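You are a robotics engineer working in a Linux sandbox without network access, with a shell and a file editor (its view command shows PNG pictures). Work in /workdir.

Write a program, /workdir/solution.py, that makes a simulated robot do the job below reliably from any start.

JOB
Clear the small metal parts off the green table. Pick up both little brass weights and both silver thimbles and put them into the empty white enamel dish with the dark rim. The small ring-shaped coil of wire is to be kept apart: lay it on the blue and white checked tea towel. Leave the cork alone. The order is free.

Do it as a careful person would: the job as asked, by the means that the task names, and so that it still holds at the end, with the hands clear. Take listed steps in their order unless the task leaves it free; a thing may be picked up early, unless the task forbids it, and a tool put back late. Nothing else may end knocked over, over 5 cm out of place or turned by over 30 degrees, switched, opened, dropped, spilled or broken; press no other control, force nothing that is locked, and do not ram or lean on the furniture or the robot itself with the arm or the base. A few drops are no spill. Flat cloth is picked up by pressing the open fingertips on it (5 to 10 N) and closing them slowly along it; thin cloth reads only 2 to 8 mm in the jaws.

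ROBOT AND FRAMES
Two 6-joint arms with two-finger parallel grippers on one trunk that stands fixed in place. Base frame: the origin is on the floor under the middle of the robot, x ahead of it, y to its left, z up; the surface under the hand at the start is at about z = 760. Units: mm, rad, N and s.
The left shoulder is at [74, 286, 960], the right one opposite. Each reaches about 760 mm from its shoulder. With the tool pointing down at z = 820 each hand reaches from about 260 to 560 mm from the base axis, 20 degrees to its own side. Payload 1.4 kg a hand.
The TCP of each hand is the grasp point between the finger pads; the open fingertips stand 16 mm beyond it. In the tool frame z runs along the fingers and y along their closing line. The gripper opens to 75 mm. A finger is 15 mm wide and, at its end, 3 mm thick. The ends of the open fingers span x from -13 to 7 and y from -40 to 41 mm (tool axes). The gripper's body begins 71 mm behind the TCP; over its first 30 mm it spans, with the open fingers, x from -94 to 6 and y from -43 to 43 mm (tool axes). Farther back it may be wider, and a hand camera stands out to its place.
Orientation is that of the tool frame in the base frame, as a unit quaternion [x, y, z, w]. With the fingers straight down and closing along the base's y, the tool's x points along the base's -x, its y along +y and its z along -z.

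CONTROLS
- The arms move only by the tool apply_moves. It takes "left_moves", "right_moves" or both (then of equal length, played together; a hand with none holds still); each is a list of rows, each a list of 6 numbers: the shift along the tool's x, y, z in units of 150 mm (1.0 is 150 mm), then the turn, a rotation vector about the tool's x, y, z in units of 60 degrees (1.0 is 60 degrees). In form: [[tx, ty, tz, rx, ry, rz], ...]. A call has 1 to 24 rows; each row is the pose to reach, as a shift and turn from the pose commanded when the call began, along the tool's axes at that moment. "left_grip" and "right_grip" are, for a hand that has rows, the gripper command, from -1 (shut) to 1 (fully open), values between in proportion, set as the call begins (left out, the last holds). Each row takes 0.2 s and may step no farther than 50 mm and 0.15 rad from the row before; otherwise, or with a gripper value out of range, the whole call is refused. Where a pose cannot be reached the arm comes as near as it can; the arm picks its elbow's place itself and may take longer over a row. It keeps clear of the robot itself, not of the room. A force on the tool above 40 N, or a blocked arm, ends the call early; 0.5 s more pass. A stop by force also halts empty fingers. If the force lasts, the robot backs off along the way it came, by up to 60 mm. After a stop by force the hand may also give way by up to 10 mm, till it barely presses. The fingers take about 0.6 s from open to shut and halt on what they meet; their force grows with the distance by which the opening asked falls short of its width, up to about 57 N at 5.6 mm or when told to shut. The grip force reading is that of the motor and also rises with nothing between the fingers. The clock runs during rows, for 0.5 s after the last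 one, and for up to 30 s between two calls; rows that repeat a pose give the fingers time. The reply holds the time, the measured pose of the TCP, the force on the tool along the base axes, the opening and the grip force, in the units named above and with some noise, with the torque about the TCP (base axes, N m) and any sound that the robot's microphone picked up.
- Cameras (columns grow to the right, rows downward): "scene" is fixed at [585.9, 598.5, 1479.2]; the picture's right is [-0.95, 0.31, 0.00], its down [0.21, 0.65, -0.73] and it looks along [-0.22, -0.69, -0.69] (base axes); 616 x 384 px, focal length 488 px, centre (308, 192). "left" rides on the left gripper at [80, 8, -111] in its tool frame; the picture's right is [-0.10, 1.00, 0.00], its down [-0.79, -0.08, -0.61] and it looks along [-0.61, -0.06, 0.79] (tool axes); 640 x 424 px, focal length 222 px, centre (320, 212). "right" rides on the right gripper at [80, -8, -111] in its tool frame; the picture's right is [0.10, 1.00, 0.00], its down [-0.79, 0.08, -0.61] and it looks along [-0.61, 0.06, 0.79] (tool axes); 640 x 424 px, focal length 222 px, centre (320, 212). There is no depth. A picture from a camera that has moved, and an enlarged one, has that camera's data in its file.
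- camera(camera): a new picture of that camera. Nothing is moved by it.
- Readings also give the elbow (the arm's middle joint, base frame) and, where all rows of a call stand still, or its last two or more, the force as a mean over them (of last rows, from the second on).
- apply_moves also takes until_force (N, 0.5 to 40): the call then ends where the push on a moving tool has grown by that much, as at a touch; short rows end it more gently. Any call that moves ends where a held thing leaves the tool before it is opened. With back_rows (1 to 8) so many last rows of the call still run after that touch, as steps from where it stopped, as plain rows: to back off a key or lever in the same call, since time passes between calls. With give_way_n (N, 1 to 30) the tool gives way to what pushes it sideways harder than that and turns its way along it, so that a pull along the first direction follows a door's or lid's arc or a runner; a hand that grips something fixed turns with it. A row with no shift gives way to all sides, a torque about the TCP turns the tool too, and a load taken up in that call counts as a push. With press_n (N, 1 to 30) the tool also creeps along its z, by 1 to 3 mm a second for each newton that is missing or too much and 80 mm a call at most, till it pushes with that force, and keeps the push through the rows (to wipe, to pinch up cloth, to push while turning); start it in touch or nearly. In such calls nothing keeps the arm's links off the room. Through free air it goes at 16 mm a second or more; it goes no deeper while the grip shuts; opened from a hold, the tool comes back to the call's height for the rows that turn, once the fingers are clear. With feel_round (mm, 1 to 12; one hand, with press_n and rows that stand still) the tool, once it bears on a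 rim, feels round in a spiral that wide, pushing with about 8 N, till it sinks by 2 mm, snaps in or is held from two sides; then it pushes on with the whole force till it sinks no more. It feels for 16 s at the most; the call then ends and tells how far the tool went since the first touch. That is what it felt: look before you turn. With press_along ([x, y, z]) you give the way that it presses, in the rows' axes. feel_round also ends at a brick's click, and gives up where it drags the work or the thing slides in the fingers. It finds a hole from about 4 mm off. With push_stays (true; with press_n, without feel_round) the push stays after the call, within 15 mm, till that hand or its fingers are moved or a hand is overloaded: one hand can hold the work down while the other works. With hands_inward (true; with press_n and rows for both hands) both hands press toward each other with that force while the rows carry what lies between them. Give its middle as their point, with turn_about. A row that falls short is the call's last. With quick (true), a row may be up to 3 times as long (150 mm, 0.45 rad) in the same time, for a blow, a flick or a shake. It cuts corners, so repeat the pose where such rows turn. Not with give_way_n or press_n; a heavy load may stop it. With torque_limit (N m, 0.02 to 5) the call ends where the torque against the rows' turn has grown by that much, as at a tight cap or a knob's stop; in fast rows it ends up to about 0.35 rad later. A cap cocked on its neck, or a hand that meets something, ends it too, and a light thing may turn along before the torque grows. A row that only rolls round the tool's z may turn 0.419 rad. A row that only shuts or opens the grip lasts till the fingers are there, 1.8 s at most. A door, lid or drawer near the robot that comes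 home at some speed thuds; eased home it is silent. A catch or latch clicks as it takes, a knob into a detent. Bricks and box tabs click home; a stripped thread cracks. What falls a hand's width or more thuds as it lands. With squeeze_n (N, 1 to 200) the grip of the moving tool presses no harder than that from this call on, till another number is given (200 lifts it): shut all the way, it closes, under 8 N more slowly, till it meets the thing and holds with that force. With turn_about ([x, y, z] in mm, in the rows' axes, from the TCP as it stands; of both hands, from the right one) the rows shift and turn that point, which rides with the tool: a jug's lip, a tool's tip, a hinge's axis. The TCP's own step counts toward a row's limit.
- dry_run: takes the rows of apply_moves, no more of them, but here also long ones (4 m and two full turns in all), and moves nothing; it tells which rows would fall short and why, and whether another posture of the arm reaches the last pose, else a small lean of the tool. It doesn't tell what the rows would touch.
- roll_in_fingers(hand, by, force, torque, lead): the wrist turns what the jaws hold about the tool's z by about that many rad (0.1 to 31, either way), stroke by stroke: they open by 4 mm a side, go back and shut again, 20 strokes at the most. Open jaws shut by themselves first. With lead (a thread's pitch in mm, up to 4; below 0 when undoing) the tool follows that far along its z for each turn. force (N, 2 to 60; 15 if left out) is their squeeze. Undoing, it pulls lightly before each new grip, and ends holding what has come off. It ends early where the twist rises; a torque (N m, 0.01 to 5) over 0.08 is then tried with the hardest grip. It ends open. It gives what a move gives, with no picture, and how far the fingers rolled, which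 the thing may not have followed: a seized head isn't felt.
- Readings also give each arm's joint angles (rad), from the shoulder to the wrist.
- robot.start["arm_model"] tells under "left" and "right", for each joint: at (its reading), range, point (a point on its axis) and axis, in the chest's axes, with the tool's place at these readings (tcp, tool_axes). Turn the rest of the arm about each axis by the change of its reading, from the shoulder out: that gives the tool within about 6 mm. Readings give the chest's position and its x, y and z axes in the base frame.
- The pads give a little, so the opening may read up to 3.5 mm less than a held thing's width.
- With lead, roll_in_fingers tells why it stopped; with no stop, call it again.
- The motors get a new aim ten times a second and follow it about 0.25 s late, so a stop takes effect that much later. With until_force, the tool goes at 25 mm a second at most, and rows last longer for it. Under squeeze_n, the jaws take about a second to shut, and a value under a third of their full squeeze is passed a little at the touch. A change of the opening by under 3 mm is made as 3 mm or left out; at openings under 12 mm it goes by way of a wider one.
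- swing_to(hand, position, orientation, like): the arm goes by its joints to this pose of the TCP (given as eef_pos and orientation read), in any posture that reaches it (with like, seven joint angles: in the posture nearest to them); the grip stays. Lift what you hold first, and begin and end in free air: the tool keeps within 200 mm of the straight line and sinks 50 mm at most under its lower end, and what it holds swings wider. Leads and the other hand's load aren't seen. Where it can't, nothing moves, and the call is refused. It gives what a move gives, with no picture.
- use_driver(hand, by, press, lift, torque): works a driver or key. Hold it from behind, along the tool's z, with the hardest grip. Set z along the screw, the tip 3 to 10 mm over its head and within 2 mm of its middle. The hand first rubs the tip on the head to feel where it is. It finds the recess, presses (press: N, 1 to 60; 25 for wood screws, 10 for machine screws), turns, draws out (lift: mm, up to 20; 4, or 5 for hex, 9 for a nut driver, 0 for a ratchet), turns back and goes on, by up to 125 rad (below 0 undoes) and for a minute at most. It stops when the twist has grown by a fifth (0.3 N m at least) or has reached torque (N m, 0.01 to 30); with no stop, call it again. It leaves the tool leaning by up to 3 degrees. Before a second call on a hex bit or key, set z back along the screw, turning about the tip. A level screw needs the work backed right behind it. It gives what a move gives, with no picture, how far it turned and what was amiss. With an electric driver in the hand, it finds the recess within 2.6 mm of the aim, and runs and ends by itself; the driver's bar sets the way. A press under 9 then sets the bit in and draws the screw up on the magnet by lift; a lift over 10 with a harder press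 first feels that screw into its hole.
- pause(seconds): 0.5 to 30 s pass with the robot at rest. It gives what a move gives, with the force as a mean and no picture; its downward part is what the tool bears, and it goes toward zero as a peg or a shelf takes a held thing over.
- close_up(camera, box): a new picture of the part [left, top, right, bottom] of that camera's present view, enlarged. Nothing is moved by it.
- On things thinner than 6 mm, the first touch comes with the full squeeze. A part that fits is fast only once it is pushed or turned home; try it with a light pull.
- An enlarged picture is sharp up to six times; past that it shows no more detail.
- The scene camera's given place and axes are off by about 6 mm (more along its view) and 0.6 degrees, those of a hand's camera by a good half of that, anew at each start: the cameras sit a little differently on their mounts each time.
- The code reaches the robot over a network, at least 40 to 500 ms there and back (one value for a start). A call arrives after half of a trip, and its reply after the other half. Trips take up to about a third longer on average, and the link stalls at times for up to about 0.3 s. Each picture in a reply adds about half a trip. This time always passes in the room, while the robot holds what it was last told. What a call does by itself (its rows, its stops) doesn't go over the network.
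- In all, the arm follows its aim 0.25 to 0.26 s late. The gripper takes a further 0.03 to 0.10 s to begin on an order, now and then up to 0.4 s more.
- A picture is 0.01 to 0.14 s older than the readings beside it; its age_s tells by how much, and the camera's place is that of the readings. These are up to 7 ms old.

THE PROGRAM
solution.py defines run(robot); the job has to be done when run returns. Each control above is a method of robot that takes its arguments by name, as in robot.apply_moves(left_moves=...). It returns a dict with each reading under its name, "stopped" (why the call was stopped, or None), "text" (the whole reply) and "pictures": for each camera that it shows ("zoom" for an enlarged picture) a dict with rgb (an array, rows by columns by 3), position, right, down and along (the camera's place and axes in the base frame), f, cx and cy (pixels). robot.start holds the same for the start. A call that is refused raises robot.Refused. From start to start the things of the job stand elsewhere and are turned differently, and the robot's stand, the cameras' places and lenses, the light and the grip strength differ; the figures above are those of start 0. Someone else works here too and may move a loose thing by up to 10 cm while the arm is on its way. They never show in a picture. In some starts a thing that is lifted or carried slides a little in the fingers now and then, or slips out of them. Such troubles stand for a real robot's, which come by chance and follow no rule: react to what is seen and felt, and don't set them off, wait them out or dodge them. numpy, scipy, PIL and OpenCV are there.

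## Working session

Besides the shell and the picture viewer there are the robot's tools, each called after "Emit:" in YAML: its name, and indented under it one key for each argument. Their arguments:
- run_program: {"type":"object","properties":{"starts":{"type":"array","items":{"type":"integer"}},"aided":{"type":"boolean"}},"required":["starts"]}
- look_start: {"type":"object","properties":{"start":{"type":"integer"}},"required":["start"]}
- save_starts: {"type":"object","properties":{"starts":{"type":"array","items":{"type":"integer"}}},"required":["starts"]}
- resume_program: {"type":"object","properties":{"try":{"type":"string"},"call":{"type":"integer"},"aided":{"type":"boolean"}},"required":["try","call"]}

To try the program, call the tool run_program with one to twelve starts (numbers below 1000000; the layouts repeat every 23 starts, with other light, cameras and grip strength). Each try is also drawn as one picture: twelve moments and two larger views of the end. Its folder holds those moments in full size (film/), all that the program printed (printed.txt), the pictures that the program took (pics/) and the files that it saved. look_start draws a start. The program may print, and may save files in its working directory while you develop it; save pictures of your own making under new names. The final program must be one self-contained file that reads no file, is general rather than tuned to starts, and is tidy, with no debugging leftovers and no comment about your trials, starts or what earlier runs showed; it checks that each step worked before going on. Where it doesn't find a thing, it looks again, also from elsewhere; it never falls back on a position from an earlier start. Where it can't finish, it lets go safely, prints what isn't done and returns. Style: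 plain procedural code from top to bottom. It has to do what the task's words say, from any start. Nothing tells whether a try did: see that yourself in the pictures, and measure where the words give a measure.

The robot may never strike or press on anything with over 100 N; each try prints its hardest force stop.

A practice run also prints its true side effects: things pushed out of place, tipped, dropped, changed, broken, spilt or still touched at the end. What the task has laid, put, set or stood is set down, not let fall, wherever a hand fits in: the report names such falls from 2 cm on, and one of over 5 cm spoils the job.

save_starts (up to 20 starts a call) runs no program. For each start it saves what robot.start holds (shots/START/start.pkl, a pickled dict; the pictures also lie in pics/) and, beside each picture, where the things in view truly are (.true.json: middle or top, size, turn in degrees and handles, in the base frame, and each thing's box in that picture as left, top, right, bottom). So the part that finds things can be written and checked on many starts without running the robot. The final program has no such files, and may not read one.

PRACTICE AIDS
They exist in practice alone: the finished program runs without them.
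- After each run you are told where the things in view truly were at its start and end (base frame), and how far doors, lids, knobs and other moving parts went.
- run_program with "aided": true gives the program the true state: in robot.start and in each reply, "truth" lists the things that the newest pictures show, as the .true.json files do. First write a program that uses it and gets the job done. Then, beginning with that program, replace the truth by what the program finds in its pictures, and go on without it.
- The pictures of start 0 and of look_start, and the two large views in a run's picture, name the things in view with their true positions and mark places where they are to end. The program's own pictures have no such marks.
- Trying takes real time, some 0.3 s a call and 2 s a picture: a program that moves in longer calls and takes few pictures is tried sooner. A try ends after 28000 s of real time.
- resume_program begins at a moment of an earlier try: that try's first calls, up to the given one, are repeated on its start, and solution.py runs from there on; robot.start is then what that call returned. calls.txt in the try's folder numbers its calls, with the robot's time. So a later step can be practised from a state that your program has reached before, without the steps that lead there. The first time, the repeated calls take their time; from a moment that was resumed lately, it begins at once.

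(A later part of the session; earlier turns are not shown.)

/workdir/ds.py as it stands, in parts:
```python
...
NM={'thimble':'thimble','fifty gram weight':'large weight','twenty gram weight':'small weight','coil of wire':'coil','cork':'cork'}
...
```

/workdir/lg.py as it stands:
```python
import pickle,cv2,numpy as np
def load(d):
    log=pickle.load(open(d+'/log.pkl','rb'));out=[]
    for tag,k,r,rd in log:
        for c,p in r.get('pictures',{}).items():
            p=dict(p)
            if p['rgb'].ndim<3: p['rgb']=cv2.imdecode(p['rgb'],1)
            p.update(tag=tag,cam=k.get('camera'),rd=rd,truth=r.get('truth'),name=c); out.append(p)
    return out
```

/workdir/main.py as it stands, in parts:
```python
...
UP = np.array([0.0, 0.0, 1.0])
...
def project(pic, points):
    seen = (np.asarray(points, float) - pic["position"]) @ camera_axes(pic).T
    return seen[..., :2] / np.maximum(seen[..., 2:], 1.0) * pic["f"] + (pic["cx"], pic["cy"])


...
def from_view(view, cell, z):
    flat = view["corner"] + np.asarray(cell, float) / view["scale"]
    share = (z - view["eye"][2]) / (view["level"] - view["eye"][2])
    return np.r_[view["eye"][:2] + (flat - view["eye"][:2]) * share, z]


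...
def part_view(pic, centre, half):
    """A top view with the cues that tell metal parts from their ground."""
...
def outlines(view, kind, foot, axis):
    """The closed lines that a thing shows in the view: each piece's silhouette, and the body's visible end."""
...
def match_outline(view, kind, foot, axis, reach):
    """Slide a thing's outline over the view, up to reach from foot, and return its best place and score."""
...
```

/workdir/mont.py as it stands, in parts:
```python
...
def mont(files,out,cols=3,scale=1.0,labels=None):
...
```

View /workdir/runs/009_start0/film.png

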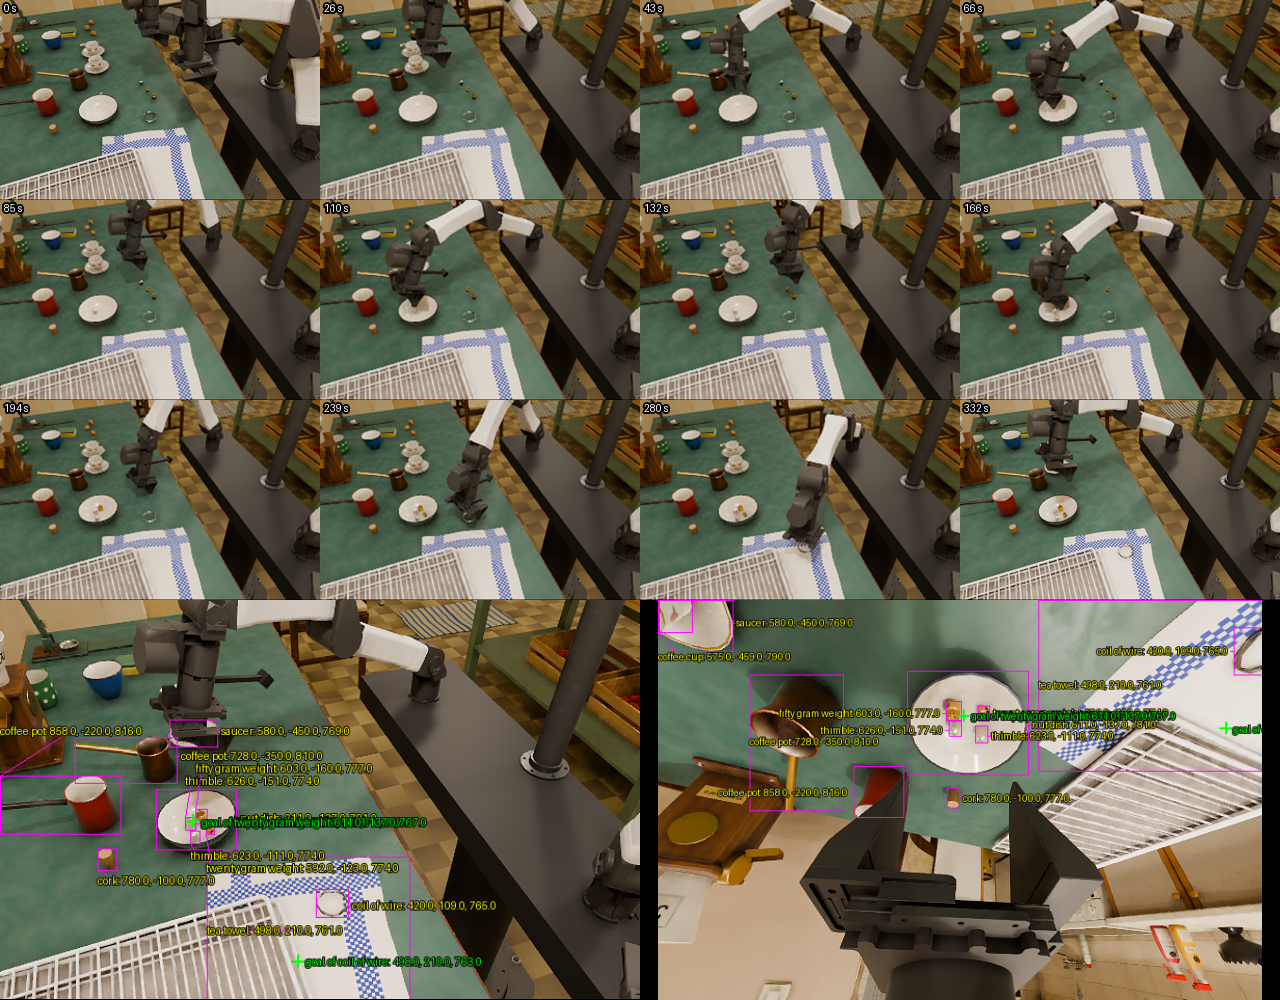

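```bash
cd /workdir && cat > lk.py <<'E'
from main import *; from mont import mont; import pickle,glob,re,time
from ds import draw,crop,aim,NM
def looks(d):
    L=pickle.load(open(d+'/looks.pkl','rb'))
    for p in L:
        p['rgb']=cv2.imdecode(p['rgb'],1); h=p['hand']; p['hand']=(h[0],Rotation.from_quat(h[1]),*h[2:])
    return L
def bgr(p): return p['rgb'][...,::-1].copy()
def mark(p,pts,im,col=(0,0,255)):
    for u in project(p,np.atleast_2d(pts)): cv2.circle(im,np.rint(u).astype(int).tolist(),3,col,-1)
    return im
E
cat > t6.py <<'E'
from lk import *
L=looks('runs/009_start0'); ims=[]
for p in L:
    if p['n'] in(5,10,14,273): ims.append(cv2.resize(bgr(p),(480,318)))
for n,k in((37,'thimble'),(82,'thimble'),(167,'small weight'),(213,'coil')):
    p=[p for p in L if p['n']==n][0]; c=np.r_[p['hand'][0][:2],760]
    v=part_view(p,c,50); f=match_outline(v,k,c,UP,18); im=bgr(p)
    for l in outlines(v,k,f['foot'],UP): cv2.polylines(im,[np.rint(project(p,[from_view(v,q,770) for q in l])).astype(np.int32)],True,(0,0,255))
    ims.append(cv2.resize(im,(480,318)))
mont(ims,'my/s1.png',4,1)
E
python t6.py
```

```text
(no output)
```

View /workdir/my/s1.png

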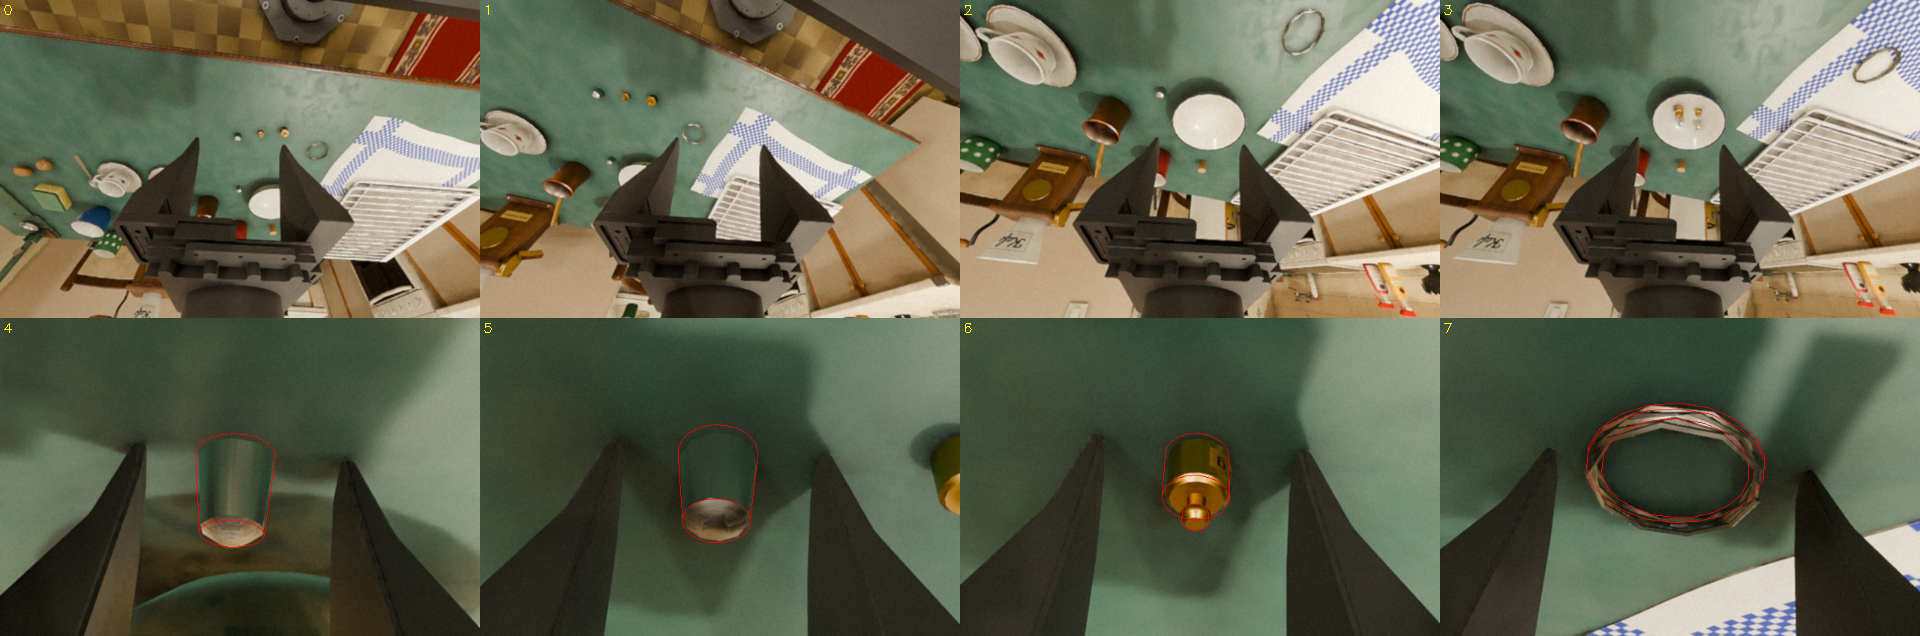

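```bash
cd /workdir && wc -l main.py devtail.py && sed -n 1,420p main.py
```

```text
  833 main.py
   57 devtail.py
  890 total
"""Put two brass weights and two thimbles into the enamel dish, and lay the wire coil on the tea towel.

The right hand does the work and the left arm is parked aside. The arm's readings are only roughly
true, so every pick and every set-down is aimed by the hand's own camera from close by, and heights
are found by touch. Lengths are in mm and angles in degrees.
"""
import cv2
import numpy as np
from scipy.optimize import least_squares
from scipy.spatial.transform import Rotation

TABLE_Z = 760.0
UP = np.array([0.0, 0.0, 1.0])
ROUND = np.array([(np.cos(a), np.sin(a)) for a in np.linspace(0, 2 * np.pi, 20, endpoint=False)])

# Round things as pieces, each with the (radius, height) of its lower and its upper end.
SHAPES = {
    "thimble": [((9.0, 0.0), (7.0, 19.5))],
    "small weight": [((7.2, 0.0), (7.2, 12.5)), ((2.8, 16.5), (2.8, 19.0))],
    "large weight": [((10.0, 0.0), (10.0, 17.0)), ((3.7, 22.5), (3.7, 25.5))],
    "cork": [((10.5, 0.0), (12.0, 34.0))],
    "coil": [((26.0, 4.0), (26.0, 6.0)), ((21.5, 5.0), (21.5, 7.0))],
}
DISH_PARTS = ("thimble", "small weight", "large weight")
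PARTS_WANTED = 4
ROUNDS = 6
RIM_RADIUS, RIM_HEIGHT, DISH_FLOOR = 71.0, 41.0, 4.0
# Places in the dish, best first, as (away from the shoulder, to the left) from its middle.
SLOTS = [(12, -19), (12, 19), (-16, -19), (-16, 19), (-2, 0), (30, 0), (-2, -36), (-2, 36), (-28, 0)]

# The right arm: its upright shoulder axis, and the outward tilt of the tool that a distance from it takes.
SHOULDER = np.array([60.0, -300.0])
REACH, REACH_TILT = (470, 500, 600, 650, 720), (0, 8, 31, 43, 63)
# The hand in tool axes: finger cross sections as (z, x of the sloping edge, thickness), and the camera's lower side.
FINGER = [(16, -7, 3), (1, -18, 4), (-14, -33, 6), (-29, -52, 11), (-44, -94, 18), (-66, -94, 29)]
FINGER_FRONT = 7
CAMERA_BOX = [(x, y, z) for x, z in ((63, -124), (97, -98), (111, -116)) for y in (-21, 0, 21)]
FULL_OPENING = 75.0
SQUEEZE = 20
CARRY_HEIGHT = 60

# Poses as (position, yaw, tilt): parking places for the left hand, and lookouts for the right one.
PARKING = [((200, 480, 1000), 52, 0), ((280, 420, 1000), 23, 0)]
LOOKOUTS = [((290, -270, 1000), 0, 0), ((300, -40, 1000), 15, 0), ((500, -180, 970), 12, 16)]
MORE_LOOKOUTS = [((450, -400, 960), -10, 8), ((600, -290, 950), 0, 30), ((540, -50, 950), 25, 28),
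                 ((380, 70, 960), 45, 10), ((250, -90, 940), -25, 0), ((260, -440, 960), -20, 0)]


# ---------------------------------------------------------------- geometry

def tool_turn(yaw, tilt):
    """Fingers down, leaning by tilt toward the heading yaw, and closing along a level line."""
    return Rotation.from_euler("ZY", (yaw, 180 - tilt), degrees=True)


def bearing(place):
    return np.degrees(np.arctan2(place[1] - SHOULDER[1], place[0] - SHOULDER[0]))


def distance(a, b):
    return np.hypot(a[0] - b[0], a[1] - b[1])


def tilt_to_reach(place):
    return np.interp(distance(place, SHOULDER), REACH, REACH_TILT)


def grasp_position(foot, turn):
    """The TCP that has a thing standing at foot between the pads, and the fingertips on its ground."""
    position = foot - turn.apply((0, 0, 8))
    position[2] = foot[2] - turn.apply((FINGER_FRONT, 0, FINGER[0][0]))[2]
    return position


def finger_sections(opening, side):
    return np.array([[(x, side * (opening / 2 + y), z) for x in (edge, FINGER_FRONT) for y in (0, thickness)]
                     for z, edge, thickness in FINGER], float)


def camera_axes(pic):
    return np.array([pic["right"], pic["down"], pic["along"]], float)


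def project(pic, points):
    seen = (np.asarray(points, float) - pic["position"]) @ camera_axes(pic).T
    return seen[..., :2] / np.maximum(seen[..., 2:], 1.0) * pic["f"] + (pic["cx"], pic["cy"])


def rays_through(pic, pixels):
    pixels = np.atleast_2d(pixels)
    rays = np.c_[(pixels - (pic["cx"], pic["cy"])) / pic["f"], np.ones(len(pixels))] @ camera_axes(pic)
    return rays / np.linalg.norm(rays, axis=1, keepdims=True)


# ---------------------------------------------------------------- pictures

def blur(image, sigma):
    return cv2.GaussianBlur(image.astype(np.float32), (0, 0), sigma)


def widen(image, radius):
    size = 2 * int(radius) + 1
    return cv2.dilate(image, cv2.getStructuringElement(cv2.MORPH_ELLIPSE, (size, size)))


def hand_mask(pic):
    """The pixels that the gripper, and what it holds, hide."""
    position, turn, opening, holding = pic["hand"]
    pieces = [[(x, y, z) for x in (-94, FINGER_FRONT) for y in (-70, 70) for z in (-56, -125)]]
    if holding:
        pieces.append([(*(opening / 2 + 5) * spoke, z) for spoke in ROUND for z in (-5, 26)])
    for side in (-1, 1):
        sections = finger_sections(opening, side)
        pieces += [np.vstack(pair) for pair in zip(sections, sections[1:])]
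    mask = np.zeros(pic["rgb"].shape[:2], np.uint8)
    for piece in pieces:
        cv2.fillConvexPoly(mask, cv2.convexHull(project(pic, position + turn.apply(piece)).astype(np.int32)), 1)
    return widen(mask, pic["f"] / 100)


def camera_shift(pic):
    """How far the camera sits from its given place, in tool axes, judged by the open fingertips; or None."""
    position, turn, opening, _ = pic["hand"]
    light = np.log(pic["rgb"][..., 1].astype(np.float32) + 10)
    light = np.minimum(light, np.median(light))
    weight, moment = np.zeros((3, 3)), np.zeros(3)
    for side in (-1, 1):
        corners = position + turn.apply(finger_sections(opening, side)[:3].reshape(-1, 3))
        tip, tip_in_stamp = corners[2:4].mean(0), np.array([45, 20])
        outline = project(pic, corners) - project(pic, tip) + tip_in_stamp - 0.5
        stamp = cv2.fillConvexPoly(np.ones((90, 90), np.float32), cv2.convexHull(np.rint(outline).astype(np.int32)), 0)
        left, top = np.maximum(project(pic, tip) - tip_in_stamp - 50, 0).astype(int)
        scores = cv2.matchTemplate(light[top:top + 190, left:left + 190], stamp, cv2.TM_CCOEFF_NORMED)
        _, score, _, best = cv2.minMaxLoc(scores)
        if score < 0.8:
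            return None
        ray = rays_through(pic, tip_in_stamp + (left, top) + best)[0]
        across = np.eye(3) - np.outer(ray, ray)
        weight += across
        moment += across @ tip
    shift = turn.inv().apply(np.linalg.solve(weight, moment) - pic["position"])
    return shift if np.linalg.norm(shift) < 20 else None


def top_view(pic, centre, half, level, scale):
    """The picture redrawn on a level square of the room: rows along x, columns along y, scale cells a mm."""
    corner = np.asarray(centre[:2], float) - half
    steps = np.arange(int(2 * half * scale) + 1) / scale
    x, y = np.meshgrid(corner[0] + steps, corner[1] + steps, indexing="ij")
    where = project(pic, np.dstack([x, y, np.full_like(x, level)])).astype(np.float32) - 0.5
    pixels_per_cell = pic["f"] / np.linalg.norm(np.r_[centre[:2], level] - pic["position"]) / scale
    rgb = blur(pic["rgb"], max(0.5, 0.4 * pixels_per_cell))
    return {"rgb": cv2.remap(rgb, where, None, cv2.INTER_LINEAR, borderMode=cv2.BORDER_REPLICATE),
            "seen": cv2.remap(1 - hand_mask(pic), where, None, cv2.INTER_NEAREST) > 0,
            "corner": corner, "scale": scale, "level": level, "eye": pic["position"]}


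def to_view(view, points):
    rays = np.asarray(points, float) - view["eye"]
    flat = view["eye"][:2] + rays[..., :2] * (view["level"] - view["eye"][2]) / rays[..., 2:]
    return (flat - view["corner"]) * view["scale"]


def from_view(view, cell, z):
    flat = view["corner"] + np.asarray(cell, float) / view["scale"]
    share = (z - view["eye"][2]) / (view["level"] - view["eye"][2])
    return np.r_[view["eye"][:2] + (flat - view["eye"][:2]) * share, z]


def steepness(view, values):
    """The change of the values per mm."""
    return np.linalg.norm(np.gradient(blur(values, 0.8 * view["scale"])), axis=0) * view["scale"]


def local_excess(view, values):
    """How far the values stand out from their median over the surrounding 50 mm."""
    coded = np.clip(values * 150 + 100, 0, 255).astype(np.uint8)
    neutral = np.indices(coded.shape).sum(0) % 2 * 255
    ground = cv2.medianBlur(np.where(view["seen"], coded, neutral).astype(np.uint8), int(25 * view["scale"]) * 2 + 1)
    return np.where(view["seen"], (coded - ground.astype(np.float32)) / 150, 0).astype(np.float32)


def edge_field(view):
    """For each cell the direction of its edge as a doubled angle, near unit length where the edge is clear."""
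    scale = view["scale"]
    down, across = (scale * d for d in np.gradient(blur(np.log(view["rgb"] + 20), 0.4 * scale), axis=(0, 1)))
    dd, aa, da = (blur((a * b).sum(2), 0.6 * scale) for a, b in ((down, down), (across, across), (down, across)))
    grain = 6 * np.percentile((dd + aa)[view["seen"]], 35) + 1e-4 if view["seen"].any() else 1
    return (np.dstack([dd - aa, 2 * da]) * (view["seen"] / (dd + aa + grain))[..., None]).astype(np.float32)


def part_view(pic, centre, half):
    """A top view with the cues that tell metal parts from their ground."""
    view = top_view(pic, centre, half, TABLE_Z + 10, float(np.clip(170 / half, 1.2, 2)))
    red, green, blue = np.log(blur(view["rgb"], 0.5 * view["scale"]) + 8).transpose(2, 0, 1)
    view["warm"] = local_excess(view, red - green)
    view["brass"] = np.clip((local_excess(view, green - blue) - 0.1) / 0.2, 0, 1)
    view["foreign"] = np.clip((view["warm"] - 0.05) / 0.1, 0, 1)
    view["plain"] = view["seen"] & (red - green < 0.15) & (steepness(view, green) < 0.04)
    view["edges"] = edge_field(view)
    return view


# ---------------------------------------------------------------- finding things

def outlines(view, kind, foot, axis):
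    """The closed lines that a thing shows in the view: each piece's silhouette, and the body's visible end."""
    (low, _), (high, length) = SHAPES[kind][0]
    middle = foot + UP * (length / 2 if axis[2] else (low + high) / 2)
    spokes = ROUND @ np.linalg.svd([axis])[2][1:]
    ends = [[to_view(view, middle + (height - length / 2) * axis + radius * spokes) for radius, height in piece]
            for piece in SHAPES[kind]]
    silhouettes = [cv2.convexHull(np.vstack(pair).astype(np.float32))[:, 0] for pair in ends]
    return silhouettes + [ends[0][int(axis @ (view["eye"] - middle) > 0)]]


def match_outline(view, kind, foot, axis, reach):
    """Slide a thing's outline over the view, up to reach from foot, and return its best place and score."""
    scale, lines = view["scale"], outlines(view, kind, foot, axis)
    low = np.floor(np.vstack(lines).min(0) - 6 * scale).astype(int)
    size = np.ceil(np.vstack(lines).max(0) + 6 * scale).astype(int) - low
    stamp, body, halo = np.zeros((*size, 2), np.float32), np.zeros(size, np.float32), np.zeros(size, np.float32)
    polygons = [np.rint(line[:, ::-1] - low[::-1]).astype(np.int32) for line in lines]
    cv2.polylines(halo, polygons, True, 1, int(12 * scale))
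    cv2.polylines(halo, polygons, True, 0, int(4 * scale))
    for line, corners in zip(lines, polygons):
        cv2.fillConvexPoly(body, corners, 1)
        angles = 2 * np.arctan2(*(np.roll(line, 1, axis=0) - line).T[::-1])
        for a, b, angle in zip(corners.tolist(), np.roll(corners, 1, axis=0).tolist(), angles.tolist()):
            cv2.line(stamp, a, b, (-np.cos(angle), -np.sin(angle)))
    pad = int(reach * scale)
    cut = np.float32([[1, 0, pad - low[1]], [0, 1, pad - low[0]]])

    def share(cue, template):
        patch = cv2.warpAffine(view[cue], cut, (size[::-1] + 2 * pad).tolist(), flags=cv2.INTER_NEAREST)
        return cv2.matchTemplate(patch, template, cv2.TM_CCORR) / np.atleast_3d(template).any(2).sum()

    scores = share("edges", stamp)
    if kind != "coil":
        brass = share("brass", body)
        scores += -0.3 * brass if kind == "thimble" else 0.4 * (brass - 0.5)
        scores -= 0.6 * share("foreign", halo * (1 - body))
    best = np.array(np.unravel_index(scores.argmax(), scores.shape))
    found = from_view(view, to_view(view, foot + 10 * UP) + best - pad, foot[2] + 10) - 10 * UP
    return {"kind": kind, "foot": found, "axis": axis, "score": float(scores.max())}


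def identify(view, foot, reach, kinds):
    """The best match among these kinds, standing, upside down or lying."""
    fits = [match_outline(view, kind, foot, UP, reach) for kind in kinds]
    if all(fit["score"] < (0.7 if fit["kind"] == "thimble" else 0.87) for fit in fits):
        fits += [match_outline(view, kind, foot, np.r_[spoke, 0], reach) for kind in kinds for spoke in ROUND]
        fits.append(match_outline(view, "thimble", foot, -UP, reach))
    return max(fits, key=lambda fit: fit["score"] + 0.04 * max(fit["axis"][2], 0))


def on_circle(view, image, cell, radius):
    cells = np.clip(np.rint(cell + radius * view["scale"] * ROUND), 0, len(image) - 1).astype(int)
    return image[cells[:, 0], cells[:, 1]]


def find_things(pic, centre, half):
    """The coil, and the weights, thimbles and corks that show as warm spots on the plain table; best first."""
    view = part_view(pic, centre, half)
    coil = match_outline(view, "coil", np.r_[centre[:2], TABLE_Z], UP, half)
    things = [coil] if coil["score"] > 0.6 else []
    warm = blur(view["warm"].clip(-0.05, 0.3), 2.5 * view["scale"])
    spots = np.argwhere((warm > 0.05) & (warm >= widen(warm, 10 * view["scale"])) & view["seen"])
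    tried = []
    for cell in spots:
        foot = from_view(view, cell, TABLE_Z + 15) - 15 * UP
        if (distance(foot, SHOULDER) > REACH[-1] + 40 or any(distance(foot, other) < 6 for other in tried)
                or any(thing["kind"] == "coil" and distance(foot, thing["foot"]) < 32 for thing in things)
                or warm[tuple(cell)] < np.percentile(on_circle(view, warm, cell, 17), 65) + 0.05
                or on_circle(view, view["plain"], cell, 24).sum() < 0.5 * max(10, on_circle(view, view["seen"], cell, 24).sum())):
            continue
        tried.append(foot)
        things.append(identify(view, foot, 10, DISH_PARTS + ("cork",)))
    return distinct([thing for thing in things if thing["score"] > 0.45], 13)


def distinct(things, apart):
    """The things by falling score, without those that repeat a better one."""
    kept = []
    for thing in sorted(things, key=lambda thing: -thing["score"]):
        if all(distance(thing["foot"], other["foot"]) > apart for other in kept):
            kept.append(thing)
    return kept


def dish_view(pic, dish):
    """A view of the dish that keeps only the edges inside its rim."""
    view = part_view(pic, dish, 80)
    rim = to_view(view, dish + RIM_HEIGHT * UP + (RIM_RADIUS - 4) * np.c_[ROUND, np.zeros(len(ROUND))])
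    inside = cv2.fillConvexPoly(np.zeros_like(view["warm"]), np.rint(rim[:, ::-1]).astype(np.int32), 1)
    view["edges"] *= inside[..., None]
    view["foreign"] *= 0
    return view


def find_in_dish(pic, dish):
    """The parts that lie on the dish's floor."""
    view, parts = dish_view(pic, dish), []
    for _ in range(PARTS_WANTED + 2):
        rough = identify(view, dish + DISH_FLOOR * UP, 50, DISH_PARTS)
        part = identify(view, rough["foot"], 4, DISH_PARTS)
        if part["score"] < 0.4:
            break
        parts.append(part)
        for line in outlines(view, part["kind"], part["foot"], part["axis"]):
            corners = np.rint(line[:, ::-1]).astype(np.int32)
            for cue in ("edges", "brass"):
                cv2.fillConvexPoly(view[cue], corners, 0)
                cv2.polylines(view[cue], [corners], True, 0, int(4 * view["scale"]))
    return distinct(parts, 13)


def fit_rim(pic, pixels):
    """Fit a nearly level circle of the dish's size and height to the pixels; return its centre and a score."""
    eye, rays, rim_z = pic["position"], rays_through(pic, pixels), TABLE_Z + RIM_HEIGHT
    spans = np.linalg.norm(rays[:, None] - rays, axis=2)
    middle = rays[list(np.unravel_index(spans.argmax(), spans.shape))].sum(0)
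    away = 2 * RIM_RADIUS / spans.max()
    circle = np.r_[eye + away * middle / np.linalg.norm(middle), 0, 0]
    if abs(circle[2] - rim_z) > 0.2 * away or distance(circle, SHOULDER) > REACH[-1] + 130:
        return circle[:3], 0

    def angles_and_gaps(circle):
        plane = np.c_[RIM_RADIUS * np.array([(1, 0), (0, 1), circle[3:]]), circle[:3] - eye]
        x, y, radius = np.linalg.solve(plane, rays.T)
        return np.arctan2(y, x), (np.hypot(x, y) - radius) * away

    def misfit(circle, tolerance):
        return np.r_[angles_and_gaps(circle)[1] / tolerance, (circle[2] - rim_z) / (3 + 0.04 * away), circle[3:] / 0.06]

    for loss in ("soft_l1", "cauchy"):
        angles = angles_and_gaps(circle)[0] - np.arctan2(middle[1], middle[0])
        foreshortening = max((eye[2] - circle[2]) / away, 0.2)
        tolerance = 0.016 * np.hypot(np.cos(angles) / foreshortening, np.sin(angles))
        circle = least_squares(misfit, circle, loss=loss, x_scale=(10, 10, 10, 0.05, 0.05), max_nfev=30, args=[tolerance]).x
    errors = misfit(circle, tolerance)
    on_rim = np.abs(errors[:-3]) < 2.5
    covered = len(set(angles_and_gaps(circle)[0][on_rim] // (np.pi / 9))) / 18
    return circle[:3], min(covered, on_rim.mean() + 0.1) - 0.15 * max(0, np.linalg.norm(errors[-3:]) - 2.5)


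def find_dish(pic):
    """The dish as a white patch inside a dark rim: its foot and a score, which is 0 if it doesn't show."""
    white = blur(pic["rgb"].min(2), 0.7)
    rim_darkness = (255 - widen(255 - pic["rgb"].max(2), 3)) / (widen(white, 3) + 1)
    hidden = widen(np.pad(hand_mask(pic)[1:-1, 1:-1], 1, constant_values=1), 2)
    fits = [(None, 0)]
    for level in (80, 105, 130, 160, 190):
        for contour in cv2.findContours((white > level).astype(np.uint8), cv2.RETR_LIST, cv2.CHAIN_APPROX_NONE)[0]:
            hull = cv2.convexHull(contour)
            if -cv2.contourArea(contour, oriented=True) < max(0.004 * pic["f"] ** 2, 0.65 * cv2.contourArea(hull)):
                continue
            pixels = np.array([(column, row) for column, row in contour[::len(contour) // 150 + 1, 0].tolist()
                               if not hidden[row, column] and cv2.pointPolygonTest(hull, (column, row), True) < 2])
            if len(pixels) >= 30 and np.median(rim_darkness[pixels[:, 1], pixels[:, 0]]) < 0.56:
                centre, score = fit_rim(pic, pixels + 0.5)
                if score > 0.6:
                    fits.append((np.r_[centre[:2], TABLE_Z], score))
    return max(fits, key=lambda fit: fit[1])


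def find_towel(pic, centre, half, preferred, trust):
    """A spot on the checked towel, clear of its edges and of what stands on it, and the free radius there.

    The free circle may reach by trust into what the picture doesn't show.
    """
    view = top_view(pic, centre, half, TABLE_Z, 1.0)
    red, green, blue = np.log(view["rgb"] + 8).transpose(2, 0, 1)
    checks = (blur((blue - green > 0.08) & (blue > np.log(90)) & view["seen"], 5) > 0.25).astype(np.uint8)
    beside_checks = (widen(checks, 14) > widen(checks, 6)) & view["seen"]
    if checks.sum() < 2000 or not beside_checks.any():
        return None, 0
    white = np.percentile(green[beside_checks], 70)
    warmth = np.median((red - green)[beside_checks & (green >= white)])
    plain_white = (green > white - 0.35) & (red - green > warmth - 0.06) & (steepness(view, green) < 0.025)
    barred = view["seen"] & ~plain_white & (widen(checks, 4) == 0)

    def distance_to(mask):
        return cv2.distanceTransform((~mask).astype(np.uint8), cv2.DIST_L2, 5)

    room = np.minimum(distance_to(blur(barred, 2) > 0.35), distance_to(~np.pad(view["seen"][1:-1, 1:-1], 1)) + trust)
    room = np.minimum(room, 85) * (distance_to(checks > 0) < 60)
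    x, y = np.indices(room.shape) + view["corner"][:, None, None]
    best = np.unravel_index((room - 0.15 * distance((x, y), preferred)).argmax(), room.shape)
    return np.array([x[best], y[best], TABLE_Z]), room[best]


# ---------------------------------------------------------------- the arm and its camera

def hand_position(arm):
    return np.array(arm["now"]["right_eef_pos"], float)


def hand_turn(arm):
    return Rotation.from_quat(arm["now"]["right_orientation"])


def row_for(arm, shift, turn):
    """A shift in base axes and a turn to the given orientation, as one row in the tool's axes."""
    back = hand_turn(arm).inv()
    return np.r_[back.apply(shift) / 150, np.zeros(3) if turn is None else (back * turn).as_rotvec() / (np.pi / 3)]


def shift_hand(arm, shift, turn=None, step=40, **options):
    """Shift the hand along a straight line; returns whether the move ran to its end."""
    row = row_for(arm, shift, turn)
    count = int(np.clip(np.ceil(max(np.linalg.norm(shift) / step, np.linalg.norm(row[3:]) / 0.12)), 1, 24))
    arm["now"] = arm["robot"].apply_moves(right_moves=[(row * (k + 1) / count).tolist() for k in range(count)], **options)
    return not arm["now"]["stopped"]


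def move_to(arm, position, turn, step=40):
    """Move through free air, making up for the arm's lag; returns whether the hand got there."""
    for _ in range(3):
        if not shift_hand(arm, position - hand_position(arm), turn, step):
```

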